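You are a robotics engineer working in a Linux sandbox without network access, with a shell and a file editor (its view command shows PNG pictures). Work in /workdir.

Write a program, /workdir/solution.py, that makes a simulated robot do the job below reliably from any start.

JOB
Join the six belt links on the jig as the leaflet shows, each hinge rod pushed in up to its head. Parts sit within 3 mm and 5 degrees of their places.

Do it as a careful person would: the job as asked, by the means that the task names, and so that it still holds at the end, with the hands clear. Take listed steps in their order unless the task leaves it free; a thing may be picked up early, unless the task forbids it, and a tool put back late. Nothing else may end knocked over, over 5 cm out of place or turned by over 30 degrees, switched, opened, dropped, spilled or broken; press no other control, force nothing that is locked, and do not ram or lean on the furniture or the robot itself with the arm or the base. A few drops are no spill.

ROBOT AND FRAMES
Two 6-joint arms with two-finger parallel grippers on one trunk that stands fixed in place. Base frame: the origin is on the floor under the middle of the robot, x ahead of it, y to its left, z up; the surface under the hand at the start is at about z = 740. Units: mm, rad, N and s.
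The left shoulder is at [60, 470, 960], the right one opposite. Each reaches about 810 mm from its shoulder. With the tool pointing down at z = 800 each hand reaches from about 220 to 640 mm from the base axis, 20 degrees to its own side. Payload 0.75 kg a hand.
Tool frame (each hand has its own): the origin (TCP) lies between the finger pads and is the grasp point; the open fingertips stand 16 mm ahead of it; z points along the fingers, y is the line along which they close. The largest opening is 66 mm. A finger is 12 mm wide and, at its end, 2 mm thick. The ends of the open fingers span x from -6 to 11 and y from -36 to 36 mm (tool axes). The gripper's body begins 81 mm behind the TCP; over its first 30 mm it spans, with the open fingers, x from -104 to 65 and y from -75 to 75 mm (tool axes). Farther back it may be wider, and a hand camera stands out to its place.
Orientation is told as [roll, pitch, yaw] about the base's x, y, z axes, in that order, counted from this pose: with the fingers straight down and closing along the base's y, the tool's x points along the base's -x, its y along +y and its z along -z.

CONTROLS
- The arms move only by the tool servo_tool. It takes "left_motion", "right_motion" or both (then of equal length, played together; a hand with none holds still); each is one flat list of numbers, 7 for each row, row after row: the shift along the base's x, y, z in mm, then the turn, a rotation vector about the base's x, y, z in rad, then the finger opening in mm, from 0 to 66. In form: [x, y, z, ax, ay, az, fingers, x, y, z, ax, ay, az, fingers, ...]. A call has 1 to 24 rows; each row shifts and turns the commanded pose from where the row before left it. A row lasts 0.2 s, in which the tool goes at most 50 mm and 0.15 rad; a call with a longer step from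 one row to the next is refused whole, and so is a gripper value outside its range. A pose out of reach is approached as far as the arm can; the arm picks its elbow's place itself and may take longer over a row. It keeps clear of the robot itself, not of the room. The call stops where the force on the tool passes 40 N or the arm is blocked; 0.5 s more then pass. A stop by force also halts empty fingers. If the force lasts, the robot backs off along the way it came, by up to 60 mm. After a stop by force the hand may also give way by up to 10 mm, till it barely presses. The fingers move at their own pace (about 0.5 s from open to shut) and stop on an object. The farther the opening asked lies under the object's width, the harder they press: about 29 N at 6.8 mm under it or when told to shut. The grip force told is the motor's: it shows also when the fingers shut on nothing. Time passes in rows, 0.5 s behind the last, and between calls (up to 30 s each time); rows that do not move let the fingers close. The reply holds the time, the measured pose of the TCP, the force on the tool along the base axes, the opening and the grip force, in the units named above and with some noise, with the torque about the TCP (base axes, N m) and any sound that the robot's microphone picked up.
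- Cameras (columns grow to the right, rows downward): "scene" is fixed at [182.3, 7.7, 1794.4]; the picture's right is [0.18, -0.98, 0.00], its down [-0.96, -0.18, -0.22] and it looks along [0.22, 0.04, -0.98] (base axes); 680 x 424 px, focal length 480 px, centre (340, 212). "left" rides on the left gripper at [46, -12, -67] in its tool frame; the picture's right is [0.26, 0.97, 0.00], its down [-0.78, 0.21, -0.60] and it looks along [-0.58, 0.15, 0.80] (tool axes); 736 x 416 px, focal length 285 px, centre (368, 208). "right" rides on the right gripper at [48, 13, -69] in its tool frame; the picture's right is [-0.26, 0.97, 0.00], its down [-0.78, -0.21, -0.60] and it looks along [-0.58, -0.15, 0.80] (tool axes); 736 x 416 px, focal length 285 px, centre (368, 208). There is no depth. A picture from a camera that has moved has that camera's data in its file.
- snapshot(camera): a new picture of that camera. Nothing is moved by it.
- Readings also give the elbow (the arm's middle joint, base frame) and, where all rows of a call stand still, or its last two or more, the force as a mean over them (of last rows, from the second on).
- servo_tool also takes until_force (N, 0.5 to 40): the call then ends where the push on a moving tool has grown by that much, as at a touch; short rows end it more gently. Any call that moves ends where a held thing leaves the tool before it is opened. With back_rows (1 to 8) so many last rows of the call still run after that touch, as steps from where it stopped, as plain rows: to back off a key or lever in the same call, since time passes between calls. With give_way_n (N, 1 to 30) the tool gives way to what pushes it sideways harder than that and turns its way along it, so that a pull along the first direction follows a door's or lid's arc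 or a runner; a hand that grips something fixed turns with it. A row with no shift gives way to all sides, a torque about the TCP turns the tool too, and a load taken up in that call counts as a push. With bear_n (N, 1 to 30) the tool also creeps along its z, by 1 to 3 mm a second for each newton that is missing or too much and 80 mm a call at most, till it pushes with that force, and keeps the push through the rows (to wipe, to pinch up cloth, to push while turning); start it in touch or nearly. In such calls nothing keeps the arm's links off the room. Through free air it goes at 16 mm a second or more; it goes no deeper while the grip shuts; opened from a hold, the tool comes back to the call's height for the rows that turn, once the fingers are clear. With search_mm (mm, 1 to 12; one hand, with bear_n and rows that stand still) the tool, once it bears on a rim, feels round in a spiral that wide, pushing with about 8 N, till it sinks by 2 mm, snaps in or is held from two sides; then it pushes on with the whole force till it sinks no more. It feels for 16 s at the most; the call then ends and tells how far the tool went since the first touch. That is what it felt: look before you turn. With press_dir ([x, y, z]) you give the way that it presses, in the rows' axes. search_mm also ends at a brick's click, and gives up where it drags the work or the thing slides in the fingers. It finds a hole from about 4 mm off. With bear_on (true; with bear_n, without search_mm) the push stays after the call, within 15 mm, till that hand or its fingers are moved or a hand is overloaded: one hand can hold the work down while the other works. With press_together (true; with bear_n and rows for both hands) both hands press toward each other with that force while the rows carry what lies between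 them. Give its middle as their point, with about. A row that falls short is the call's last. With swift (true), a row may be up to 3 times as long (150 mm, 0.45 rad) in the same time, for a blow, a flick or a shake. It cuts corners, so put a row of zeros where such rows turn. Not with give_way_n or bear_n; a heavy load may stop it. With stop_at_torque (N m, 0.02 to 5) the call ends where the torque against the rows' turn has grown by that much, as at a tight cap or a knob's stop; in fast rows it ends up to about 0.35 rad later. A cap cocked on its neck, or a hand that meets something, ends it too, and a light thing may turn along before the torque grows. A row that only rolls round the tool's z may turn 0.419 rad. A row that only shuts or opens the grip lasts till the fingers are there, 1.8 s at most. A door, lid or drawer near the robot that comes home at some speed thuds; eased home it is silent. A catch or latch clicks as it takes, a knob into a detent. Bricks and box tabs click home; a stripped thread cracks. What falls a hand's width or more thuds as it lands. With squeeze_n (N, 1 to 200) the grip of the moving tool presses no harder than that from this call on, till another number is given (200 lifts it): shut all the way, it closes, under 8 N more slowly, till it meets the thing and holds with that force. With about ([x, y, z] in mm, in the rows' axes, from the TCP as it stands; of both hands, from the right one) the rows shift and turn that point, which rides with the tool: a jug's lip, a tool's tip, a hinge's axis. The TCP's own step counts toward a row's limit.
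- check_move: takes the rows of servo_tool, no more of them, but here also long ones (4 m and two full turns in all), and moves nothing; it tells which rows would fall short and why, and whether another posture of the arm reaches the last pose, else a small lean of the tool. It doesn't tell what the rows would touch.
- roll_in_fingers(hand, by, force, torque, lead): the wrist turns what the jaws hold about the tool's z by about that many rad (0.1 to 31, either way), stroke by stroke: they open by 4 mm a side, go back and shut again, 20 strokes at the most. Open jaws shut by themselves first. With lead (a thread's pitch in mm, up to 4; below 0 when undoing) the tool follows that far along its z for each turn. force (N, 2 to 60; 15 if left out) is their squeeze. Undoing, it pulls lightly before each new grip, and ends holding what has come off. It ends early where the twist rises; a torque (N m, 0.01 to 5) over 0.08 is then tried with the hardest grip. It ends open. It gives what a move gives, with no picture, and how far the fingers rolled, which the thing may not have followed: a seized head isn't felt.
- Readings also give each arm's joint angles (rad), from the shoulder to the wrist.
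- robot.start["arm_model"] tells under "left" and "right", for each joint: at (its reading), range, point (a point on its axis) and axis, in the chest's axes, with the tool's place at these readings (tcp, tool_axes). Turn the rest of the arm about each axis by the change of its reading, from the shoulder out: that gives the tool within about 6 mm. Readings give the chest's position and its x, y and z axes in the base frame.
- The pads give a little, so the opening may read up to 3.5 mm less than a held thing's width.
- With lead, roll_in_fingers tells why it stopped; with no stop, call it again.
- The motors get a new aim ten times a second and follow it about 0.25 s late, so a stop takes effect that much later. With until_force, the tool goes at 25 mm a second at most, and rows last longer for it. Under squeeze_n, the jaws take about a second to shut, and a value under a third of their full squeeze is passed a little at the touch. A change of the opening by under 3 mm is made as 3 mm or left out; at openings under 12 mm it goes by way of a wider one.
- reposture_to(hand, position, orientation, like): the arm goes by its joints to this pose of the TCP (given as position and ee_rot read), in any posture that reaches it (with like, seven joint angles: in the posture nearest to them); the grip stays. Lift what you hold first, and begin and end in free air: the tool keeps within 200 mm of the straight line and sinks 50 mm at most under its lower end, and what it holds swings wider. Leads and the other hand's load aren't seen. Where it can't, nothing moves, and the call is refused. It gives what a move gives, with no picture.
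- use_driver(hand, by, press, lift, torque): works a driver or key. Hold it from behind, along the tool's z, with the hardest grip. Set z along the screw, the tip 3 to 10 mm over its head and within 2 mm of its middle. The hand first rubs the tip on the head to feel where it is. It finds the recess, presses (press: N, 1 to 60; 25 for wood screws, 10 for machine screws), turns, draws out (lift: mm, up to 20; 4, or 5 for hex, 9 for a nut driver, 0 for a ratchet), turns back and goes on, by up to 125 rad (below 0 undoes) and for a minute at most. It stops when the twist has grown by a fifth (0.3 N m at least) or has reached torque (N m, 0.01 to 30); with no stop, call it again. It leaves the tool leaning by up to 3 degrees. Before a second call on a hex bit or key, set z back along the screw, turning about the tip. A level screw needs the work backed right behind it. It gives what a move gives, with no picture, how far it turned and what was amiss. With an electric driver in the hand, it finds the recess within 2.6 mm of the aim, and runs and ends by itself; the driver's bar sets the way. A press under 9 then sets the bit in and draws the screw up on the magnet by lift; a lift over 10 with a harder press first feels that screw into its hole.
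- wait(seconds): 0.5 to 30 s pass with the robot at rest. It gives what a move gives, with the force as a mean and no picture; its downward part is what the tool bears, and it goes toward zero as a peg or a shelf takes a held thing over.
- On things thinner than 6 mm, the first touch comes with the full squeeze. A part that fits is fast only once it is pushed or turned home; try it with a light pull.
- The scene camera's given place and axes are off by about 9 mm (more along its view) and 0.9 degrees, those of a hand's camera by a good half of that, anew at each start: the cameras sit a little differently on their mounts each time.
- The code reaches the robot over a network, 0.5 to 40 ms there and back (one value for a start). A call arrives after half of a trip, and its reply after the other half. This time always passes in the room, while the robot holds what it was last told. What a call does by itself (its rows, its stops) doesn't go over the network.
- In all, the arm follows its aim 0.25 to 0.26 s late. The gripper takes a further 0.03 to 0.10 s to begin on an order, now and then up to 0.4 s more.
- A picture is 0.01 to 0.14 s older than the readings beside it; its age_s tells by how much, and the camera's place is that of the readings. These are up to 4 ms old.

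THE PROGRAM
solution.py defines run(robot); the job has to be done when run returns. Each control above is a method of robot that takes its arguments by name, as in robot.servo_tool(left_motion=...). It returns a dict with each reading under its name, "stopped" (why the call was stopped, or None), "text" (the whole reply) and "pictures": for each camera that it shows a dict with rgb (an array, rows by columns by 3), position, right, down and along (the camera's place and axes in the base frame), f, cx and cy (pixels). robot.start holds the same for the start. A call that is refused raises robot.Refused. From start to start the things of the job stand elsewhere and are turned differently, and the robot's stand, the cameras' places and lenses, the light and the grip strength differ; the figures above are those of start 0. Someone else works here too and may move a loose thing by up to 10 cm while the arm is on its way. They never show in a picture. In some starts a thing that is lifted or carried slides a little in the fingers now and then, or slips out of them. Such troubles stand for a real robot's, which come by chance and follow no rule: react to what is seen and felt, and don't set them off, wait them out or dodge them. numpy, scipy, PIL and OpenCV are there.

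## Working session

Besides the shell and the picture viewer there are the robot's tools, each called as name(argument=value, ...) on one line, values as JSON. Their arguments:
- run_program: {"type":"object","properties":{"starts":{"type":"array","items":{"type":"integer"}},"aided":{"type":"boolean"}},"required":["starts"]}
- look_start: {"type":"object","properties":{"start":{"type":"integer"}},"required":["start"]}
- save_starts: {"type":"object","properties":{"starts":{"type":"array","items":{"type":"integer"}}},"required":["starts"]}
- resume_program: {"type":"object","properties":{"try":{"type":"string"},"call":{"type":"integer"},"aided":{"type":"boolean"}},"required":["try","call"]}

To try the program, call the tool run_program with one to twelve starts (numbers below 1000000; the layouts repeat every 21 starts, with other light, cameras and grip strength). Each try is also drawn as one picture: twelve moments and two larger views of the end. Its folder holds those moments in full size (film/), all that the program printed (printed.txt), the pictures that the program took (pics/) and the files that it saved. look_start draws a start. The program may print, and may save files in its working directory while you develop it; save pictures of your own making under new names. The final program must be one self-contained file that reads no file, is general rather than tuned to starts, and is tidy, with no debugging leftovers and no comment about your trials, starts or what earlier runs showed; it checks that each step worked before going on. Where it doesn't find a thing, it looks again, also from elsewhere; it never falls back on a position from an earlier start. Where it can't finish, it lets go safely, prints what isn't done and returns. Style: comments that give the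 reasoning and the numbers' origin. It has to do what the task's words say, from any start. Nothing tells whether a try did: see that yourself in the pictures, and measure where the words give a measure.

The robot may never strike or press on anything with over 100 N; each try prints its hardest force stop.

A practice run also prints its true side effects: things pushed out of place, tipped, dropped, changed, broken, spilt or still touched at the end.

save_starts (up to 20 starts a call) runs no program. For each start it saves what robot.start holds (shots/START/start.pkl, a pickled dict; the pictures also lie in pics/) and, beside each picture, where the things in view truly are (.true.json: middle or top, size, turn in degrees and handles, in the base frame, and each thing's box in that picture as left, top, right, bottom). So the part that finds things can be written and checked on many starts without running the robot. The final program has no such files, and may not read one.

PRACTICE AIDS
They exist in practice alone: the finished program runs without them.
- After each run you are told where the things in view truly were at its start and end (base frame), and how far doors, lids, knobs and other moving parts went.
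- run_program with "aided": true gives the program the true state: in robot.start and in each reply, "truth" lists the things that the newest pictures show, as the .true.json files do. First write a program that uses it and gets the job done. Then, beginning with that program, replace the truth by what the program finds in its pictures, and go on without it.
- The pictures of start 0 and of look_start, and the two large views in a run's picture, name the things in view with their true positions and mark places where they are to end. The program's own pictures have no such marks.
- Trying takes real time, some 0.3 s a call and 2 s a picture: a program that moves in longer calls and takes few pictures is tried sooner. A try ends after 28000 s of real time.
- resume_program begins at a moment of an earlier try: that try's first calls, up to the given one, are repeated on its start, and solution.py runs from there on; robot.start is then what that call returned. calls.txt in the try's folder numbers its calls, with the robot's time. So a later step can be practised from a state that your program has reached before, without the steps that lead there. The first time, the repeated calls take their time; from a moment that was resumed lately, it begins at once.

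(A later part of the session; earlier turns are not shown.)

```bash
cd /workdir; ls; ls src dev; wc -l src/*; cat dev/build.sh; grep BOTTOM runs/032_start224/log.txt
```

```text
crop.py
dev
mont.py
my
ortho.py
pics
runs
shots
solution.py
src
start0
dev:
build.sh
dbg.py
drops.py
exp1.py
exp2.py
exp3.py
exp_base.py
exp_body.py
exp_entry.py
exp_park.py
fing.py
hooks.py
kin.py
lastview.py
plan_test.py
resume_rods.py
resume_work.py
rodplan_test.py
stray_test.py
sub.py
survey_test.py
t.py
t2.py
vis0.py

src:
00_header.py
10_base.py
20_shapes.py
30_view.py
40_scene.py
50_arm.py
60_room.py
70_plan.py
75_rodplan.py
80_links.py
85_rods.py
90_search.py
95_run.py
    14 src/00_header.py
    91 src/10_base.py
   300 src/20_shapes.py
   286 src/30_view.py
   215 src/40_scene.py
   249 src/50_arm.py
   346 src/60_room.py
   313 src/70_plan.py
    80 src/75_rodplan.py
   181 src/80_links.py
   162 src/85_rods.py
   103 src/90_search.py
    82 src/95_run.py
  2422 total
#!/bin/bash
# build.sh [extra files]: development build with hooks;  build.sh final: the clean file
cd /workdir
if [ "$1" = final ]; then cat src/*.py > solution.py; else cat src/*.py dev/hooks.py "$@" > solution.py; fi
python -m py_compile solution.py && echo built; rm -rf __pycache__
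[36|180]    BOTTOM miss [-0.   0.2  0. ] F [ 0.4 -0.9  2.1] joint miss [-0.7  4.6 -3.   1.8  3.6 -7.1]
```

```bash
cd /workdir; cat src/80_links*
```

```text
# ---------------------------------------------------------------- taking and setting down

def look_closely(room, pick, doubt, earlier=None):
    """Ties the hand to the part that it is about to take, which also shows that it is there.

    An earlier view, from farther off, makes the part's distance surer.
    """
    arm, thing = pick.arm, pick.thing
    view = room.view(arm, thing)
    tilt = 0.06 if thing.askew else 0.02
    sigma = (doubt, doubt, doubt / 2, tilt, 1e-6 if thing.shape is ROD else tilt, doubt / 120)
    fit = Fit([view], [thing], thing.T, sigma, search=4 if doubt > 3 else 1)
    seen = fit.move @ thing.T
    # A link that has been pushed along itself also fits one knuckle off.
    aliases = [seen @ pose((0, side * (KNUCKLES[0] - KNUCKLES[1]), 0)) for side in (-1, 1)
               if thing.shape is not ROD and not earlier]
    misled = any(Fit([view], [(thing.shape, T)], T, sigma).support > fit.support for T in aliases)
    # Arm and map together are off by up to 13 mm; much more means that the part has been moved.
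    moved = norm(apply(fit.move, thing.middle) - thing.middle) > 20
    if fit.score < 0.45 or fit.count < 40 or misled or moved:
        room.lost.append(thing)
        raise Mishap("the part isn't where it was")
    if earlier:
        both = Fit([view, earlier], [(thing.shape, seen)], seen, sigma)
        seen = both.move @ seen if both.score > fit.score - 0.1 else seen
    # The turn on the table is the part's own, as is the tilt of one that lies askew; the rest
    # is the arm's and the map's error.
    turn = (seen[:3, :3] @ thing.T[:3, :3].T if thing.askew
            else rot("z", heading(seen) - heading(thing.T)))
    before, thing.T = thing.T, pose(thing.T[:3, 3], turn @ thing.T[:3, :3])
    pick.tool, pick.way = thing.T @ inv(before) @ pick.tool, turn @ pick.way
    arm.correct(thing.T @ inv(seen) @ arm.tool)
    view.follow(thing.T @ inv(seen))
    return view


def check_link_in_hand(room, arm, needed=True):
    """Measures how a link sits in the fingers, where it can slide and tip but not turn."""
    view = room.view(arm)
    held = arm.tool @ arm.load.T
    for wider in (1, 2.5):
        fit = Fit([view], [(arm.load.shape, held)], arm.tool @ pose(FINGER_TIP),
                  wider * np.array((3, 1, 3, 0.02, 0.07, 0.02)), search=3)
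        if fit.score > 0.45 and fit.count > 40:
            arm.load.T = inv(arm.tool) @ fit.move @ held
            view.screens.append((arm.load.shape, fit.move @ held))
            return view
    if needed or arm.opening < 2:
        raise Mishap("the link isn't in the fingers")
    return view


def take(room, pick):
    """Grips a part and lifts it clear."""
    arm, hover = pick.arm, shifted(pick.tool, -HOVER * pick.way)
    room.travel(arm, hover, pick.width)
    # A hand that has come in too high has the part under its picture's edge.
    arm.allow_for_lag()
    arm.go([hover])
    view = look_closely(room, pick, 8)
    # 24 mm short of the hold the fingertips are still clear of the part.
    arm.approach(shifted(pick.tool, -24 * pick.way), pick.way, 3)
    look_closely(room, pick, 2, view)
    slack = (pick.width - pick.hold.thickness) / 2
    if not arm.approach(shifted(pick.tool, -24 * pick.way), pick.way, min(slack / 3, 2)):
        raise Mishap("the hand doesn't settle over the part")
    arm.go([pick.tool], pace=5)
    if arm.tip_height(pick.tool) > 3:       # lower down, it may be the table that holds it off
        arm.creep(pick.tool, tolerance=2)
    arm.grip(0)
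    # A part that has yet to come round to the fingers reads wider, till it is lifted.
    if not arm.holds(pick.hold.thickness, 1.5 if pick.hold.square and not pick.thing.askew else 8):
        arm.grip(pick.width)
        arm.go([shifted(pick.tool, -24 * pick.way)], pace=8)
        room.lost.append(pick.thing)
        raise Mishap("the fingers have missed the part")
    room.forget(pick.thing)
    arm.load = Thing(pick.thing.shape, inv(pick.hold.T))
    out = shifted(arm.tool, pick.slide + 3 * UP)
    if pick.slide.any():
        arm.creep(out)
    arm.go([arm.raised(out, 25)], pace=8)
    if not arm.holds(pick.hold.thickness):
        raise Mishap("the part hasn't come up with the fingers")


def let_go(arm):
    """Opens the fingers and takes them straight up."""
    arm.grip(OPENING)
    arm.load = None
    arm.go([arm.raised(arm.true_pose(arm.goal), HOVER)], pace=10)


def set_on_table(room, planner, arm, place=None):
    """Sets the held part down at this place, or at another if no way leads there."""
    def go_to(place):
        return room.try_to_travel(arm, shifted(place @ inv(arm.load.T), 35 * UP))

    if place is None or not go_to(place):
        room.park(room.other(arm))
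        places = planner.places_for(arm, arm.tool, arm.load, room.things())
        places = list(itertools.islice(places, 30))
        first = 4 * room.mishaps % 9        # not the same again, in case the place was at fault
        place = next(filter(go_to, places[first:] + places[:first]), None)
        if place is None:
            raise Mishap("there is no room to set the part down")
    view = None if arm.load.shape is ROD else check_link_in_hand(room, arm, needed=False)
    room.sight_jig(arm, view)
    tool = place @ inv(arm.load.T)
    arm.allow_for_lag()
    arm.approach(shifted(tool, 15 * UP), -UP, 3)
    # The soft joints make 2 mm too deep a light push, but the fingers stay off the table.
    arm.go([shifted(tool, -min(arm.tip_height(tool) - 0.5, 2) * UP)], pace=4)
    let_go(arm)


def lower_into_slot(room, arm, seat):
    """Lowers the held link onto its teeth; tells whether it went all the way down.

    Its knuckles pass those of its neighbour with 2 mm to spare, from 14 mm over the plate on.
    """
    for height, tolerance in ((30, 2.5), (18, 2.0), (18, 0.9)):
        if height < 30:
            room.sight_jig(arm, check_link_in_hand(room, arm), doubt=(1, 0.005))
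        tool, middle = seat @ inv(arm.load.T), arm.load.T[:3, 3]
        arm.approach(shifted(tool, height * UP), -UP, tolerance, middle)
    arm.go([shifted(tool, -1.5 * UP)], pace=3)
    if arm.miss(tool, middle)[2] > -2:
        return True
    arm.go([shifted(tool, 40 * UP)], pace=8)
    return False


def seat_link(room, arm):
    """Sets the held link into the next slot, and checks that it lies there."""
    seat = room.jig.T @ SLOTS[len(room.belt)]
    link = Thing(arm.load.shape, seat)
    # From right over the slot the camera sees little of the jig, so it first looks from the front;
    # best from where the link is clear of the plate, whose edge would overturn it if it slipped.
    for back, up in ((88, 30), (55, 35), (35, 45), (75, 60), (15, 45)):
        stand = seat @ pose((0, -back, up)) @ inv(arm.load.T)
        if np.isfinite(arm.strain(stand)) and room.room_for(
                arm, stand, arm.opening, room.things(), arm.load) > 12:
            room.travel(arm, stand)
            if room.sight_jig(arm, check_link_in_hand(room, arm)):
                break
    else:
        raise Mishap("the jig doesn't show past the link")
    room.travel(arm, shifted(seat @ inv(arm.load.T), 45 * UP))
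    arm.allow_for_lag()
    if not any(lower_into_slot(room, arm, seat) for _ in range(4)):
        raise Mishap("the link doesn't go down onto its teeth")
    let_go(arm)
    room.loose.append(link)
    room.lost.append(link)      # till it is seen to lie right
    view = room.view(arm)
    room.sight_jig(arm, view, doubt=(1, 0.005))
    view.screens.remove(link)
    fit = Fit([view], [link], seat, (2, 2, 2, 0.04, 0.04, 0.04), search=2)
    off = offset(seat, fit.move @ seat)
    if fit.score < 0.45 or norm(off[:3]) > 3.5 or norm(off[3:]) > 0.06:
        raise Mishap("the link lies askew on the jig")
    room.forget(link)
    room.lost.remove(link)
    room.belt.append(link)


def move_a_link(room, planner):
    pick, place = planner.next_link_move()
    if pick is None:
        raise Mishap(f"no {BELT[len(room.belt)]} link is to be had")
    planner.failed.append(pick.tool)
    take(room, pick)
    check_link_in_hand(room, pick.arm)
    planner.failed.pop()
    if place is None:
        seat_link(room, pick.arm)
    else:
        set_on_table(room, planner, pick.arm, place)
```

```bash
cd /workdir; cat src/00_header.py src/10_base.py src/50_arm.py
```

```text
"""Sets six belt links on their jig and joins them with five hinge rods.

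The scene camera gives a rough map of the table before every move. All fine work is done by the
hands' cameras: measured shapes of the jig, the links and the rods are fitted to the edges in
their pictures, which also shows by how much the arms' readings are off.

A link is taken by its rib, measured in the fingers, lowered onto its teeth and looked at again.
A rod is taken by its head, lined up with its hinge under both hands' cameras, pushed in, and
seen to be home. A part that no arm can take all the way goes by a free spot on the table.
When a step fails, the hands are emptied, lost parts are looked for, a link that has fallen over is
set upright, and the move is planned anew.

Poses are 4 x 4 matrices; lengths are in mm and angles in rad.
"""
import itertools

import cv2
import numpy as np
from scipy.optimize import least_squares
from scipy.spatial import ConvexHull
from scipy.spatial.transform import Rotation

HANDS = ("left", "right")
UP = np.array([0.0, 0.0, 1.0])
TABLE = 740.0                   # height of the work surface, from the task


class Mishap(Exception):
    """A step went wrong; the things have to be looked at anew."""


# ---------------------------------------------------------------- poses

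def rot(axis, angle):
    c, s = np.cos(angle), np.sin(angle)
    i, j = {"x": (1, 2), "y": (2, 0), "z": (0, 1)}[axis]
    R = np.eye(3)
    R[i, i], R[i, j], R[j, i], R[j, j] = c, -s, s, c
    return R


def pose(p=(0, 0, 0), R=None):
    T = np.eye(4)
    T[:3, 3] = p
    if R is not None:
        T[:3, :3] = R
    return T


def inv(T):
    return pose(-T[:3, :3].T @ T[:3, 3], T[:3, :3].T)


def apply(T, points):
    return np.asarray(points, float) @ T[:3, :3].T + T[:3, 3]


def twist(x):
    """The pose of a shift x[:3] and a rotation vector x[3:]."""
    return pose(x[:3], Rotation.from_rotvec(x[3:]).as_matrix())


def step(A, B):
    """Shift and rotation vector, both in the outer frame, that lead from pose A to B."""
    turn = Rotation.from_matrix(B[:3, :3] @ A[:3, :3].T).as_rotvec()
    return np.r_[B[:3, 3] - A[:3, 3], turn]


def offset(A, B):
    """Pose B as a shift and a rotation vector in the axes of A."""
    return step(np.eye(4), inv(A) @ B)


def shifted(T, by):
    return pose(by) @ T


def nudged(T, by):
    """The pose after a step as step() gives it."""
    return pose(T[:3, 3] + by[:3], Rotation.from_rotvec(by[3:]).as_matrix() @ T[:3, :3])


def between(A, B, count):
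    """So many poses on the straight way from A to B, the last of them B."""
    return [nudged(A, step(A, B) * k / count) for k in range(1, count + 1)]


def wrap(angle):
    return (angle + np.pi) % (2 * np.pi) - np.pi


def norm(v):
    return float(np.linalg.norm(v))


def heading(T):
    """Direction of a part's long (y) axis over the table."""
    return np.arctan2(T[1, 1], T[0, 1])


def flat(x, y, z, direction):
    """A level pose whose y axis points in this direction."""
    return pose((x, y, z), rot("z", direction - np.pi / 2))


# ---------------------------------------------------------------- arms

# Lengths and joint ranges as robot.start["arm_model"] gives them. The joints are counted as
# waist, shoulder, elbow, forearm roll, wrist bend, wrist roll. The wrist is kept bent by
# 0.2 rad at least: when it is straight, its two roll joints swing wildly.
UPPER, KINK, FOREARM, HAND = np.hypot(300, 60), np.arctan2(60, 300), 300.0, 199.7
LOWEST = np.array([-3.05, -1.81, 0.04, -3.05, 0.2, -3.05])
HIGHEST = np.array([3.05, 1.22, 3.10, 3.05, 2.19, 3.05])
STRETCH = UPPER + FOREARM - 2.5         # the wrist's farthest, with the elbow still a bit bent
DOWN = np.diag([-1.0, 1.0, -1.0])       # the tool's axes at roll, pitch and yaw 0
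OPEN = 66.0
# By how much a moving joint trails its aim for friction: three quarters of what was measured,
# so that making up for it never overshoots.
FRICTION = np.array([0.003, 0.011, 0.005, 0.004, 0.004, 0.004])


def leaning(direction, lean):
    """Tool axes that close across a direction, with the wrist leaning back from it."""
    return rot("z", direction) @ rot("y", -lean) @ DOWN


def facing(T):
    """The direction across which a tool closes, as leaning() takes it."""
    return heading(T) - np.pi / 2


def forward(shoulder, q):
    """The poses of the forearm (at the elbow) and of the tool for these joint angles."""
    upper = rot("z", q[0]) @ rot("y", q[1] + KINK)
    fore = pose(shoulder + UPPER * upper[:, 2], rot("z", q[0]) @ rot("y", q[1] + q[2]))
    wrist = pose((0, 0, FOREARM), rot("z", q[3]) @ rot("y", q[4]) @ rot("z", q[5]))
    return fore, fore @ wrist @ pose((0, 0, HAND))


def inverse(shoulder, T):
    """Joint angles, elbow up, and the wrist's distance, for one tool pose or an array of them."""
    w = T[..., :3, 3] - HAND * T[..., :3, 2] - shoulder
    distance = np.linalg.norm(w, axis=-1)
    cosine = (distance ** 2 - UPPER ** 2 - FOREARM ** 2) / (2 * UPPER * FOREARM)
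    bend = np.arccos(np.clip(cosine, -1, 1))
    waist = np.arctan2(w[..., 1], w[..., 0])
    tilt = (np.arctan2(np.hypot(w[..., 0], w[..., 1]), w[..., 2])
            - np.arctan2(FOREARM * np.sin(bend), UPPER + FOREARM * np.cos(bend)))
    fore = Rotation.from_euler("ZY", np.c_[np.ravel(waist), np.ravel(tilt + bend)]).inv()
    M = fore.as_matrix().reshape(np.shape(waist) + (3, 3)) @ T[..., :3, :3]
    return np.stack([waist, tilt - KINK, bend + KINK, np.arctan2(M[..., 1, 2], M[..., 0, 2]),
                     np.arccos(np.clip(M[..., 2, 2], -1, 1)),
                     np.arctan2(M[..., 2, 1], -M[..., 2, 0])], axis=-1), distance


class Arm:
    """One arm, moved by the true poses of its tool, in the frame of the scene camera's map.

    The true pose differs from the readings by an offset in each joint and by the map's shift;
    both are learnt from pictures of the jig. What that leaves over at the latest picture is
    kept as a local correction.
    """

    def __init__(self, robot, hand):
        self.robot, self.hand = robot, hand
        self.side = 1 if hand == "left" else -1
        self.shoulder = (np.array(robot.start["chest position"])
                         + robot.start["arm_model"][hand]["point"][1])
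        self.offsets, self.shift, self.local = np.zeros(6), np.zeros(3), np.zeros(6)
        self.sightings = []
        self.take(robot.start)
        self.aim, self.width = self.read, OPEN      # as last told
        self.goal = self.angles                     # where the joints are meant to be
        self.way = np.zeros(6)                      # -1 to 1: how each joint moved last
        self.lag = np.zeros(6)                      # how far the aim must lead, beyond friction
        self.mount = None                           # the camera, in the tool's frame
        self.load = None                            # the held Thing, posed in the tool's frame

    def take(self, reply):
        turn = Rotation.from_euler("xyz", reply[self.hand + "_ee_rot"]).as_matrix()
        self.read = pose(reply[self.hand + "_position"], turn @ DOWN)
        self.angles = inverse(self.shoulder, self.read)[0]
        self.opening = reply[self.hand + "_width"]

    def true_pose(self, angles):
        T = shifted(forward(self.shoulder, angles + self.offsets)[1], self.shift)
        return nudged(T, self.local)

    @property
    def tool(self):
        return self.true_pose(self.angles)

    def solve(self, T):
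        """Motor angles and the wrist's distance for true tool poses."""
        T = np.array(T)
        T[..., :3, 3] -= self.shift + self.local[:3]
        T[..., :3, :3] = Rotation.from_rotvec(-self.local[3:]).as_matrix() @ T[..., :3, :3]
        q, distance = inverse(self.shoulder, T)
        return q - self.offsets, distance

    def strain(self, T, spare=1.0):
        """How awkward poses are: 0 if easy, infinite if too near the end of the arm's range."""
        q, distance = self.solve(T)
        within = ((q > LOWEST + 0.1 * spare) & (q < HIGHEST - 0.1 * spare)).all(-1)
        cost = np.maximum(distance - 560, 0) / 20 + 5 * np.maximum(0.5 - q[..., 4], 0)
        return np.where(within & (distance < STRETCH - 6 * spare), cost, np.inf)

    def raised(self, T, by):
        """The pose so much higher, and drawn in if the arm would be too short for that."""
        if by <= 0:
            return T
        T = shifted(T, by * UP)
        q, distance = self.solve(T)
        return shifted(T, -max(distance - STRETCH + 6, 0) * rot("z", q[0])[:, 0])

    def aimed(self, target, direction, lean, distance):
        """The tool's pose at which its camera has a point in view from so far off."""
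        R = leaning(direction, lean)
        # 0.38 rad off the tool's z, the camera looks just under its own fingertips.
        eye = target - distance * R @ rot("y", -0.38)[:, 2]
        return pose(eye - R @ self.mount[:3, 3], R)

    def stand(self, turn, reach, height):
        """An upright pose so far out from and over the shoulder, turned toward the arm's side."""
        R = leaning(self.side * turn, 0)
        return pose(self.shoulder + self.shift - reach * R[:, 0] + height * UP, R)

    def gaps(self, T, eye, points):
        """How far the lines of sight to these points would pass the arm's middle line."""
        fore = forward(self.shoulder, self.solve(T)[0])[0]
        joints = np.array([self.shoulder, *apply(fore, [(0, 0, 0), (0, 0, FOREARM)]), T[:3, 3]])
        line = np.linspace(joints[:-1], joints[1:], 10).reshape(-1, 3) - eye
        rays = (points - eye) / np.linalg.norm(points - eye, axis=-1, keepdims=True)
        return np.sqrt(np.abs((line ** 2).sum(1) - np.maximum(rays @ line.T, 0) ** 2).min(-1))

    def correct(self, true):
        """Takes the tool to be at this pose now."""
        self.local = np.zeros(6)
        self.local = step(self.tool, true)

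    def learn(self, true):
        """Fits the joint offsets and the map's shift to all poses seen at the jig so far."""
        if all(np.abs(self.angles - q).max() > 0.08 for q, _ in self.sightings):
            self.sightings.append((self.angles, true))
        # Expected sizes of the nine unknowns, and of what they leave unexplained (mm, rad).
        sizes = np.array([0.012, 0.012, 0.012, 0.035, 0.035, 0.035, 25, 25, 8])
        noise = np.array([1.5, 1.5, 1.5, 0.007, 0.007, 0.007])

        def misfit(x):
            misses = [step(shifted(forward(self.shoulder, q + x[:6])[1], x[6:]), T) / noise
                      for q, T in self.sightings]
            return np.concatenate(misses + [x / sizes])

        x = least_squares(misfit, np.r_[self.offsets, self.shift], x_scale=sizes).x
        self.offsets, self.shift = x[:6], x[6:]
        self.correct(true)

    def shift_by(self, way):
        """Takes the hand to have been so much farther on, in all that was learnt."""
        self.shift = self.shift + way
        self.sightings = [(q, shifted(T, way)) for q, T in self.sightings]

    def move(self, path, pace=30.0, width=None, **options):
        """Goes through true poses at so many mm a row; returns why it stopped, or None."""
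        self.width = self.width if width is None else width
        rows, last = [], self.true_pose(self.goal)
        for T in path:
            way = step(last, T)
            for point in between(last, T, int(max(norm(way[:3]) / pace, norm(way[3:]) / 0.11)) + 1):
                if np.isinf(self.strain(point, spare=0)):
                    raise Mishap(f"the {self.hand} arm can't reach")
                rows.append(self.solve(point)[0])
            last = T
        return self.play(rows, **options)

    def play(self, goals, **options):
        rows = []
        for q in goals:
            self.way = np.clip(self.way + (q - self.goal) / 0.002, -1, 1)
            aim = q + self.lag + FRICTION * self.way
            aim[2] = max(aim[2], KINK + 0.1)        # the elbow is never told to lock straight
            aim = forward(self.shoulder, np.clip(aim, LOWEST - (0, 0, 0, 0, 0.1, 0), HIGHEST))[1]
            way = step(self.aim, aim)
            count = int(max(norm(way[:3]) / 49, norm(way[3:]) / 0.148)) + 1     # a row's limits
            rows += [[*(way / count), self.width]] * count
            self.aim, self.goal = aim, q
        for k in range(0, len(rows), 24):
            motion = {self.hand + "_motion": np.ravel(rows[k:k + 24]).tolist()}
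            reply = self.robot.servo_tool(**motion, **options)
            self.take(reply)
            stopped = reply["stopped"] or ("out of reach" in reply["text"] and "out of reach")
            if stopped:
                # The rows left undone aren't told, so the aim is taken to be at the hand.
                self.aim, self.goal = self.read, self.angles
                self.way, self.lag = np.zeros(6), np.zeros(6)
                return stopped
        return None

    def go(self, path, pace=30.0, width=None):
        """A move that is meant to touch nothing."""
        stopped = self.move(path, pace, width)
        if stopped:
            raise Mishap(f"the {self.hand} arm stopped: {stopped}")

    def pause(self, seconds=0.5):
        self.take(self.robot.wait(seconds=seconds))

    def grip(self, width, rows=5):
        """Opens or shuts the fingers, which may be up to 1 s in starting and travelling."""
        self.width = width
        self.play([self.goal] * rows)

    def holds(self, thickness, play=1.5):
        """The pads give, so the opening may read 3.5 mm under the width of what is held."""
        return max(thickness - 3.5, 2) < self.opening < thickness + play

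    def tip_height(self, T):
        """How far the fingers' lowest corner would be over the table at the pose T."""
        return apply(T, finger_skin(self.opening))[:, 2].min() - TABLE

    def allow_for_lag(self, share=1.0):
        self.lag += share * np.clip(self.goal - self.angles, -0.04, 0.04)

    def miss(self, T, point=(0, 0, 0)):
        """From where a point of the tool is to where it would be at the pose T."""
        return apply(T, point) - apply(self.tool, point)

    def creep(self, T, tolerance=3.0, stride=12.0):
        """Goes to T in short moves, each of which makes up for the miss of the one before."""
        start = self.true_pose(self.goal)
        stages = between(start, T, int(norm(step(start, T)[:3]) / stride) + 1)
        for k, stage in enumerate(stages + [T] * 3):
            if k >= len(stages) and norm(self.miss(T)) < tolerance:
                break
            self.allow_for_lag(0.7 if k else 0)
            self.go([stage], pace=8)

    def approach(self, T, way, tolerance, point=FINGER_TIP):
        """Comes to T along a direction, and again, till a point of the tool is near that line.

        The joints stick, so small corrections at the goal do nothing or too much; but the
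        same run-up ends at the same place within a millimetre, and so does what follows it.
        """
        start = shifted(T, -24 * way)
        for _ in range(8):
            self.go([start] * 2 + between(start, T, 6), pace=12)
            miss = self.miss(T, point)
            along, turn = miss @ way, step(self.tool, T)[3:]
            if norm(miss - along * way) < tolerance and abs(along) < 2.5 and norm(turn) < 0.02:
                return True
            self.allow_for_lag(1.0 if norm(miss) > 3 else 0.6)
        return False
```

```bash
cd /workdir; cat src/60_room.py src/90_search.py src/95_run.py
```

```text
# ---------------------------------------------------------------- what stands where

SLOTS = [pose(((k - 2.5) * PITCH, 0, 0)) for k in range(6)]                     # on the jig
HINGES = [pose(((k - 2) * PITCH, -HALF_WIDTH + 0.5, HINGE_Z)) for k in range(5)]    # rods, home
FOREARM_SKIN = box((-30, 30), (-30, 30), range(0, 331, 30))


class Room:
    """The arms, what is known of the things on the table, and ways between them."""

    def __init__(self, robot):
        self.robot = robot
        self.arms = [Arm(robot, hand) for hand in HANDS]
        self.scene = self.jig = self.table = None
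        self.leaflet, self.rest = [], []
        self.loose = []                         # links and rods that are still to be used
        self.spotted = []                       # those of them that a hand's camera has found
        self.belt, self.hinged = [], {}         # links on the jig, and rods in them by hinge
        self.closed = set()                     # hinges whose rod was seen to be home
        self.lost = []                          # parts as they were last known, to be looked for
        self.ghosts = []                        # parts that a closer look showed not to be there
        self.searches = {shape.colour: 0 for shape in PARTS}        # those in vain
        self.mishaps = 0

    def other(self, arm):
        return self.arms[arm is self.arms[0]]

    def things(self, *without):
        everything = ([self.jig] + self.leaflet + self.rest + self.loose + self.belt
                      + list(self.hinged.values()))
        return [t for t in everything if t is not None and t not in without]

    def lying_about(self, *shapes):
        return [thing for thing in self.loose if thing.shape in shapes]

    def lacks(self, shape):
        """Whether fewer loose parts of a shape are known than the job still needs."""
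        needed = (len(HINGES) - len(self.hinged) if shape is ROD
                  else BELT[len(self.belt):].count(shape.colour))
        return len(self.lying_about(shape)) < needed

    def forget(self, *things):
        self.loose = [t for t in self.loose if t not in things]
        self.spotted = [t for t in self.spotted if t not in things]

    def hand_parts(self, arm):
        load = [(arm.load.shape, arm.tool @ arm.load.T)] if arm.load else []
        return [(GRIPPER, arm.tool)] + fingers(arm.tool, arm.opening) + load

    def room_for(self, arm, T, width, things, load=None):
        """The clearance of a gripper at T, of its forearm and of what it holds."""
        fore = shifted(forward(arm.shoulder, arm.solve(T)[0] + arm.offsets)[0], arm.shift)
        body = np.r_[apply(T, BODY_SKIN), apply(fore, FOREARM_SKIN)]
        tips = apply(T, finger_skin(width))
        if tips[:, 2].min() < TABLE:        # short of that, the fingers may graze the table
            return 0.0
        held = apply(T @ load.T, load.shape.skin) if load else np.zeros((0, 3))
        return min(body[:, 2].min() - TABLE,
                   clearance(np.r_[body, tips, held], [*things, (BEAM, pose(arm.shift))]))

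    def inland(self, point):
        """How far a point lies inside the table's edges."""
        return self.table[cell_of(point)]

    # ------------------------------------------------------------ travelling

    def arc(self, arm, A, B, pull):
        """Poses from A to B that swing the wrist about the shoulder, drawn in on the way."""
        ends = []
        for T in (A, B):
            w = T[:3, 3] - HAND * T[:3, 2] - arm.shoulder - arm.shift
            waist = np.arctan2(w[1], w[0])
            ends.append([waist, np.hypot(w[0], w[1]), T[2, 3], wrap(facing(T) - waist)])
        a, b = np.array(ends)
        tilts = [pose(R=rot("z", -facing(T)) @ T[:3, :3]) for T in (A, B)]
        length = max(abs(b[0] - a[0]) * 700, abs(b[1] - a[1]) + 2 * pull, abs(b[2] - a[2]),
                     abs(b[3] + b[0] - a[3] - a[0]) * 200, norm(step(*tilts)) * 200)
        count, path = int(length / 24) + 1, []
        for k, tilt in enumerate(between(*tilts, count), 1):
            waist, radius, z, turn = a + (b - a) * k / count
            radius -= pull * np.sqrt(abs(np.sin(np.pi * k / count)))
            R = rot("z", waist + turn) @ tilt[:3, :3]
            p = arm.shoulder + arm.shift + radius * rot("z", waist)[:, 0] + HAND * R[:, 2]
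            path.append(pose((p[0], p[1], z), R))
        return path

    def swing(self, arm, A, B):
        """Poses from A to B on which all joints turn evenly, so the wrist is never straight."""
        a, b = arm.solve([A, B])[0]
        count = int(np.abs(b - a).max() / 0.04) + 1
        return [arm.true_pose(a + (b - a) * k / count) for k in range(1, count + 1)]

    def route(self, arm, goal, width):
        """The lowest free way to goal, as a rise and a path; a thing that slips falls little."""
        start = arm.tool
        things = self.things() + self.hand_parts(self.other(arm))
        ends = [self.room_for(arm, T, width, things, arm.load) for T in (start, goal)]
        rises = (0, 20, 40, 70, 110, 160)
        arcs = sorted(itertools.product(rises, (0, 40, 90, 150)), key=lambda c: c[0] + 0.5 * c[1])
        for margin in (18, 8, 3):
            for rise, pull in arcs + [(rise, None) for rise in rises]:
                z = min(start[2, 3], goal[2, 3]) + rise
                A, B = (arm.raised(T, z - T[2, 3]) for T in (start, goal))
                path = self.swing(arm, A, B) if pull is None else self.arc(arm, A, B, pull)
                path += between(B, goal, int(rise / 24) + 1)
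                if np.isinf(arm.strain([A] + path, spare=0.2)).any():
                    continue
                if np.abs(np.diff(arm.solve([A] + path)[0], axis=0)).max() > 0.6:
                    continue        # a roll joint would have to go round the other way
                if arm.load and min(self.inland((T @ arm.load.T)[:3, 3]) for T in path) < min(
                        60, *(self.inland((T @ arm.load.T)[:3, 3]) - 10 for T in (start, goal))):
                    continue        # what slips must not fall off the table
                if arm.load and min(apply(T @ arm.load.T, arm.load.shape.skin)[:, 2].min()
                                    for T in path) < TABLE + 10:
                    continue
                # Near its ends the way can't be freer than they are.
                if all(self.room_for(arm, T, width, things, arm.load) >= min(
                        [margin] + [room - 1 + norm(step(T, end)[:3]) / 5
                                    for room, end in zip(ends, (start, goal))]) for T in path):
                    return A, path
        return None

    def try_to_travel(self, arm, goal, width=None):
        """Takes a hand through free air, if there is a way; an empty one may stand up for it."""
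        width = arm.width if width is None else width
        for via in (False, True):
            if via and not arm.load:
                self.stand_up(arm)
            route = self.route(arm, goal, max(width, arm.width))
            if route:
                # Rising leaves the soft joints at their lowest, so what is learnt of their lag
                # here keeps the hand at or over its way.
                if route[0][2, 3] > arm.tool[2, 3] + 1:
                    arm.go([route[0]])
                    arm.allow_for_lag()
                arm.go(route[1], width=width)
                return True
        return False

    def travel(self, arm, goal, width=None):
        if not self.try_to_travel(arm, goal, width):
            raise Mishap(f"the {arm.hand} hand finds no free way")

    def stand_up(self, arm):
        """Brings a hand upright and high over the table, at an easy reach."""
        route = self.route(arm, arm.stand(arm.side * arm.angles[0], 380, 0), arm.width)
        if route:
            arm.go([route[0]] + route[1])

    def withdraw(self, arm):
        """Takes a hand that is among things a little way out, to where there is most room."""
        here, things = arm.tool, self.things()

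        def room(way):
            poses = [shifted(here, k * way) for k in (10, 25, 45)]
            if np.isinf(arm.strain(poses, spare=0.1)).any():
                return -np.inf
            return sum(self.room_for(arm, T, arm.opening, things, arm.load) for T in poses)

        if here[2, 3] < JIG_Z + 90:
            inward = -rot("z", arm.angles[0])[:, 0]
            ways = [UP, -here[:3, 2], (2 * UP + inward) / 2.2, (UP + 2 * inward) / 2.2]
            way = max(ways, key=lambda way: room(way) + 10 * way[2])
            if np.isfinite(room(way)):
                arm.move([shifted(here, 45 * way)], pace=8)

    def park(self, *arms):
        """Takes hands to the side, out of the scene camera's view; one may bar the other's way."""
        for arm in arms * 2:
            goal = arm.stand(1.2, 290, 40)
            if norm(arm.miss(goal)) > 60:
                self.try_to_travel(arm, goal)

    # ------------------------------------------------------------ looking

    def picture(self, camera):
        return self.robot.snapshot(camera=camera)["pictures"][camera]

    def view(self, arm, *without):
        """A new picture from a hand, with all known things but these as screens."""
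        arm.pause()
        screens = (fingers(arm.tool, arm.opening) + self.things(*without)
                   + [Thing(*part) for part in self.hand_parts(self.other(arm))[:3]])
        return View(self.picture(arm.hand), arm.tool @ arm.mount, screens)

    def overview(self):
        """The scene camera's view; what a parked arm hides is filled in with it elsewhere."""
        self.park(*self.arms)
        picture = self.picture("scene")
        view, rgb = View(picture), picture["rgb"].copy()
        eye = view.camera[:3, 3]
        for arm in self.arms:
            # An arm's links reach up to 50 mm from their middle line.
            shown, behind = [arm.tool], TABLE_MIDDLE[arm.gaps(arm.tool, eye, TABLE_MIDDLE) < 50]
            stands = [arm.stand(turn, reach, 60)
                      for turn in (0.6, 0, -0.5, -0.9) for reach in (260, 360, 460)]
            for _ in range(2):
                goal = min(stands, key=lambda T: (arm.gaps(T, eye, behind) < 50).sum())
                freed = arm.gaps(goal, eye, behind) >= 50
                if freed.sum() > 0.01 * len(TABLE_MIDDLE) and self.try_to_travel(arm, goal):
                    before, now = (np.max([arm.gaps(T, eye, view.rays()) for T in poses], axis=0)
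                                   for poses in (shown, [arm.tool]))
                    better = before < np.minimum(now, 130)
                    rgb[better] = self.picture("scene")["rgb"][better]
                    shown, behind = shown + [arm.tool], behind[~freed]
            self.park(arm)
        return View({**picture, "rgb": rgb})

    def calibrate(self, arm):
        """Finds the camera's place on the hand from the fingers, dark against the table."""
        for reach, turn in ((340, 0), (380, -0.5), (420, -0.3), (340, -0.8)):
            self.travel(arm, arm.stand(turn, reach, 40))
            arm.pause()
            picture = self.picture(arm.hand)
            view = View(picture, inv(arm.read) @ told_camera(picture))
            # The task's "good half" of 9 mm and 0.9 degrees, most of it along the view.
            fit = Fit([view], fingers(np.eye(4), arm.opening, FINGERS),
                      pose(FINGER_TIP, view.camera[:3, :3]), (3, 3, 8, 0.006, 0.006, 0.006), 3)
            if fit.score > 0.62:
                arm.mount = inv(fit.move) @ view.camera
                return
        raise Mishap(f"the {arm.hand} camera doesn't show its fingers")

    def sight_jig(self, arm, view=None, doubt=(4, 0.015)):
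        """Sets right where the hand is taken to be, by the jig and the links on it."""
        parts = [self.jig] + self.belt
        view = view or self.view(arm)
        view.screens = [part for part in view.screens if part not in parts]

        def fitted(wider):
            return Fit([view], parts, arm.tool, wider * np.repeat(doubt, 3),
                       search=4 if wider * doubt[0] > 2 else 0)

        fit = fitted(1)
        if fit.score < 0.55:
            again = fitted(2.5)
            fit = again if again.score > fit.score + 0.03 else fit
        # The bare jig scores 0.75 or more; the links' crowded edges merge in a blurred picture,
        # and with all six a right fit can score as little as 0.5.
        seen = fit.score > 0.55 - 0.02 * len(self.belt) and fit.count > 40
        if seen:
            view.follow(inv(fit.move))
            (arm.learn if fit.count > 250 else arm.correct)(inv(fit.move) @ arm.tool)
        view.screens += parts
        return seen

    def count_teeth(self, arm, views):
        """The teeth repeat, so only the jig's ends show if an arm's views are a whole pitch off."""
        def merit(pitches):
            T = self.jig.T @ pose((pitches * PITCH, 0, 0))
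            return sum(Fit([view], [(JIG, T)], T, np.repeat((1, 0.005), 3)).support
                       for view in views)

        for view in views:
            view.screens.remove(self.jig)
        arm.shift_by(-max((0, -1, 1), key=merit) * PITCH * self.jig.T[:3, 0])

    def get_bearings(self, arm):
        """Looks at the jig from high up and from three sides, which ties the arm to the map."""
        views = []
        for turn, lean, height in ((-0.5, 0.3, 170), (0.3, 0.45, 130), (-1.1, 0.5, 110),
                                   (-0.7, 0.2, 220), (0, 0.4, 170), (-0.3, 0.6, 110)):
            direction = heading(self.jig.T) + arm.side * turn
            for aside in range(60, 400, 40):
                goal = pose(apply(self.jig.T, (-arm.side * aside, 0, height))
                            - height * np.tan(lean + 0.3) * rot("z", direction)[:, 0],
                            leaning(direction, lean))
                if arm.strain(goal, spare=2) < 1.5 and self.room_for(
                        arm, goal, OPEN, self.things()) >= 40:
                    self.travel(arm, goal)
                    view = self.view(arm)
                    if self.sight_jig(arm, view, (6, 0.025) if views else (18, 0.035)):
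                        views.append(view)
                    break
            if len(views) == 3:
                break
        if not views:
            self.jig = self.jig if self.other(arm).sightings else None
            raise Mishap(f"the {arm.hand} camera doesn't find the jig")
        self.count_teeth(arm, views)

    def locate_jig(self, view):
        """If the scene camera's view doesn't show the jig, each hand looks from high up."""
        self.table = find_table(view)
        jig = None if self.mishaps % 2 else find_jig(view, self.table)      # it may have misled
        for arm, reach in itertools.product(self.arms, (380, 480)):
            if jig is None and self.try_to_travel(arm, arm.stand(-0.7, reach, 60)):
                view = self.view(arm)
                self.table = np.maximum(self.table, find_table(view))
                jig = find_jig(view, self.table)
                self.park(arm)
        if jig is None:
            raise Mishap("the jig isn't to be seen")
        self.jig = Thing(JIG, jig)

    def in_rest(self, points):
        """Which points lie over the rods' rest."""
        places = [(points[..., :2] - rest.T[:2, 3]) @ rest.T[:2, :2] for rest in self.rest]
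        return np.any([(np.abs(p) < (110, 45)).all(-1) for p in places], axis=0)

    def resting(self, view, thing):
        """A part as it would be if it lay level, on the table or in the rest, where it shows."""
        def at(z):
            return view.at_height(thing.T[:3, 3], z)[:2]

        if thing.shape is not ROD:
            return Thing(thing.shape, flat(*at(TABLE), TABLE, heading(thing.T)))
        if self.in_rest(thing.middle):
            return Thing(ROD, flat(*at(ROD_Z), ROD_Z, heading(thing.T)))
        return Thing(ROD, lying(*at(TABLE + HEAD_RADIUS), heading(thing.T)))

    def note_obstacles(self, view):
        leaflet, rest = find_leaflet(view, self.jig.T), find_rest(view, self.table)
        self.leaflet = self.leaflet if leaflet is None else [Thing(LEAFLET, leaflet)]
        self.rest = self.rest if rest is None else [Thing(REST, rest)]

    def level_parts(self, view, shape, known):
        """Parts of one shape that lie level on the table or in the rest, the likeliest first."""
        if shape is not ROD:
            return [Thing(shape, T) for T in find_links(view, shape, self.table, known)]
        rods = []
        for rest in self.rest:
            across = heading(rest.T) + np.radians(np.r_[-15:16:3, 165:196:3])
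            rods = find_rods(view, "orange", ROD_Z, across, self.in_rest(PLAN), known)
        # The rods in the rest all point the same way; the surest of them tells which.
        rods = [T if T[:3, 1] @ rods[0][:3, 1] > 0 else T @ END_FOR_END for T in rods]
        rods += [lying(*T[:2, 3], heading(T)) for T in find_rods(
            view, "thin orange", TABLE + 4, np.radians(range(0, 360, 4)), self.table > 0,
            known | covered(view, self.rest))]
        return [Thing(ROD, T) for T in rods]

    def survey(self):
        """Finds the loose things anew in the scene camera's picture."""
        self.scene = view = self.overview()
        if self.jig is None:
            self.locate_jig(view)
        self.note_obstacles(view)
        view.screens = [self.jig] + self.belt
        self.loose = list(self.spotted)
        for shape in filter(self.lacks, PARTS):
            known = covered(view, self.things(*self.rest))
            for thing in self.level_parts(view, shape, known):
                if self.lacks(shape) and not any(map(thing.is_at, self.spotted + self.ghosts)):
                    self.loose.append(thing)


# ---------------------------------------------------------------- looking for missing parts

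def look_at(room, planner, shape, point, eyes):
    """A hand's view down onto a point, from another side than these eyes'; or None."""
    for arm, T in planner.overlooks(point, eyes)[:4]:
        room.park(room.other(arm))
        if room.try_to_travel(arm, T, OPEN):
            view = room.view(arm, *room.lying_about(shape))
            room.sight_jig(arm, view)
            eyes.append(view.camera[:3, 3])
            return view
    return None


def note(room, planner, thing, view, placed):
    """Enters a part that a hand's view shows; if it seems askew, a second view has to agree."""
    def lies_level():
        # A picture gives a part's height to some 5 mm, and its tilt to 0.07 rad.
        return norm(offset(room.resting(view, thing).T, thing.T) / np.repeat((8, 0.12), 3)) < 1

    if not lies_level():
        second = look_at(room, planner, thing.shape, thing.middle, [view.camera[:3, 3]])
        again = find_stray([second, view], thing.shape, [thing.T], placed) if second else [thing]
        if not again:
            return
        thing = again[0]
    same = [other for other in room.loose if other.is_at(thing)]
    if lies_level() and same:
        return
    thing = room.resting(view, thing) if lies_level() else Thing(*thing, askew=True)
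    room.forget(*same)
    room.loose.append(thing)
    room.spotted.append(thing)


def look_alikes(room, view, shape, things):
    """The pixels that have the colour of a shape for these things, the leaflet or the jig."""
    return covered(view, [thing for thing in things if thing.shape is shape] + room.leaflet
                   + [room.jig] * (shape.colour == "white"))


def look_for(room, planner, shape, point, eyes):
    """Looks for parts of a shape about a point: level ones, and if one is missing, any."""
    on_jig = over_jig(room.jig.T, point)
    point = np.r_[point[:2], (JIG_Z if on_jig else TABLE) + 15]
    view = look_at(room, planner, shape, point, eyes)
    if view is None:
        return
    placed, found = [thing for thing in room.things(*room.loose) if thing.shape is shape], []
    for level in room.level_parts(view, shape, look_alikes(room, view, shape, placed)):
        found += find_stray([view], shape, [level.T], placed + found, doubt=4)
    for thing in found:
        note(room, planner, thing, view, placed)
    if room.lacks(shape):
        known = placed + found + room.lying_about(shape)
        spots = colour_spots(view, shape, room.table, look_alikes(room, view, shape, known))
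        # On the jig or the belt, a part may not stand out by its colour.
        spots = [T for T in spots if norm(T[:3, 3] - eyes[-1]) < NEAR] + [pose(point)] * int(on_jig)
        for thing in find_stray([view], shape, tumbled(view, shape, spots, room.jig.T), known):
            note(room, planner, thing, view, placed)


def check_lost(room, planner, lost, eyes):
    """Looks closely at the place of a mishap, whatever the scene camera makes of it."""
    doubtful = [thing for thing in room.loose if thing.is_at(lost, 70)]
    room.forget(*doubtful)
    look_for(room, planner, lost.shape, lost.middle, eyes)
    room.ghosts += [thing for thing in doubtful if not any(map(thing.is_at, room.loose))]


def hiding_places(room, shape, lost):
    """Where to look for a missing part, the likeliest first; each time from another side."""
    known = look_alikes(room, room.scene, shape, room.things())
    hints = ([T[:3, 3] for T in colour_spots(room.scene, shape, room.table, known)]
             + [thing.middle for thing in lost if thing.shape is shape])
    behind_jig = list(apply(room.jig.T, box((-140, 0, 140), [75], [0])))
    # From where the hand looks, its camera shows some 200 mm square of the table well.
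    grid = (slice(None, None, int(180 / CELL)),) * 2
    table = [np.r_[p, TABLE] for p in PLAN[grid][room.table[grid] > 0]]
    return (2 * hints + behind_jig + hints
            + sorted(table, key=lambda p: norm(p - room.jig.T[:3, 3])))


def find_missing(room, planner):
    """Looks where parts were lost, and then for any that the scene camera doesn't show."""
    lost, eyes = list(room.lost), []
    for k, thing in enumerate(lost):
        room.searches[thing.shape.colour] = 0
        if not any(thing.is_at(other, 70) for other in lost[:k]):
            check_lost(room, planner, thing, eyes)
    wanted = ROD if len(room.belt) == len(BELT) else LINKS[BELT[len(room.belt)]]
    for shape in filter(room.lacks, PARTS):
        # A search in vain is repeated only when the job can't go on without the part.
        stuck = shape is wanted and not room.lying_about(shape)
        if room.searches[shape.colour] < 1 + stuck:
            for point in hiding_places(room, shape, lost):
                if room.lacks(shape):
                    look_for(room, planner, shape, point, eyes)
            room.searches[shape.colour] += room.lacks(shape)
    room.lost = []
    room.park(*room.arms)


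# ---------------------------------------------------------------- the job

PATIENCE = 10       # moves in a row that may pass without a link seated or a rod home


def free_the_hands(room, planner):
    """After a mishap: draws the fingers back, and sets down what a hand still holds."""
    for arm in room.arms:
        arm.pause()
        if arm.load and arm.opening < 2:
            room.lost.append(Thing(arm.load.shape, arm.tool @ arm.load.T))
            arm.load = None
        room.withdraw(arm)
        arm.local = np.zeros(6)     # it may stem from the very picture that misled
    for arm in room.arms:
        if arm.load:
            set_on_table(room, planner, arm)
    # Whatever went wrong may have moved what the hands had found.
    room.lost += [thing for thing in room.spotted if thing not in room.lost]
    room.spotted = []


def get_ready(room):
    """Ties the cameras to the hands and the hands to the table, as far as that isn't done."""
    for arm in room.arms:
        if arm.mount is None:
            room.calibrate(arm)
    room.survey()
    for arm in room.arms:
        if not arm.sightings:
            room.get_bearings(arm)
            room.survey()


def work(room, planner):
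    """One move at a time, each planned on a new look at the table."""
    idle, upset = 0, False
    while idle < PATIENCE and len(room.closed) < len(HINGES):
        done = len(room.belt) + len(room.closed)
        try:
            if upset:
                free_the_hands(room, planner)
                upset = False
            get_ready(room)
            find_missing(room, planner)
            (move_a_link if len(room.belt) < len(BELT) else move_a_rod)(room, planner)
        except (Mishap, room.robot.Refused) as mishap:
            print("Trying again:", mishap)
            room.mishaps, upset = room.mishaps + 1, True
        idle = 0 if len(room.belt) + len(room.closed) > done else idle + 1


def finish(room, planner):
    """Leaves both hands empty and clear of everything."""
    try:
        if len(room.closed) < len(HINGES):
            free_the_hands(room, planner)
    except (Mishap, room.robot.Refused) as mishap:
        print("Setting the part down where it is:", mishap)
    for arm in room.arms:
        try:
            if arm.load:
                lowest = apply(arm.tool @ arm.load.T, arm.load.shape.skin)[:, 2].min()
                # 12 N is over the friction that shows in the force reading.
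                arm.move([shifted(arm.tool, (TABLE - lowest) * UP)], pace=4, until_force=12)
                let_go(arm)
            room.park(arm)
        except (Mishap, room.robot.Refused) as mishap:
            print(f"The {arm.hand} hand isn't clear:", mishap)


def run(robot):
    room = Room(robot)
    planner = Planner(room)
    work(room, planner)
    finish(room, planner)
    for slot in range(len(room.belt), len(BELT)):
        print(f"Not done: link {slot + 1} from the left ({BELT[slot]}) isn't on the jig.")
    for hinge in sorted(set(range(len(HINGES))) - room.closed):
        print(f"Not done: the rod of hinge {hinge + 1} from the left isn't home.")
    if len(room.closed) == len(HINGES):
        print("Done: the six links are joined, and each rod was seen to be in up to its head.")
```

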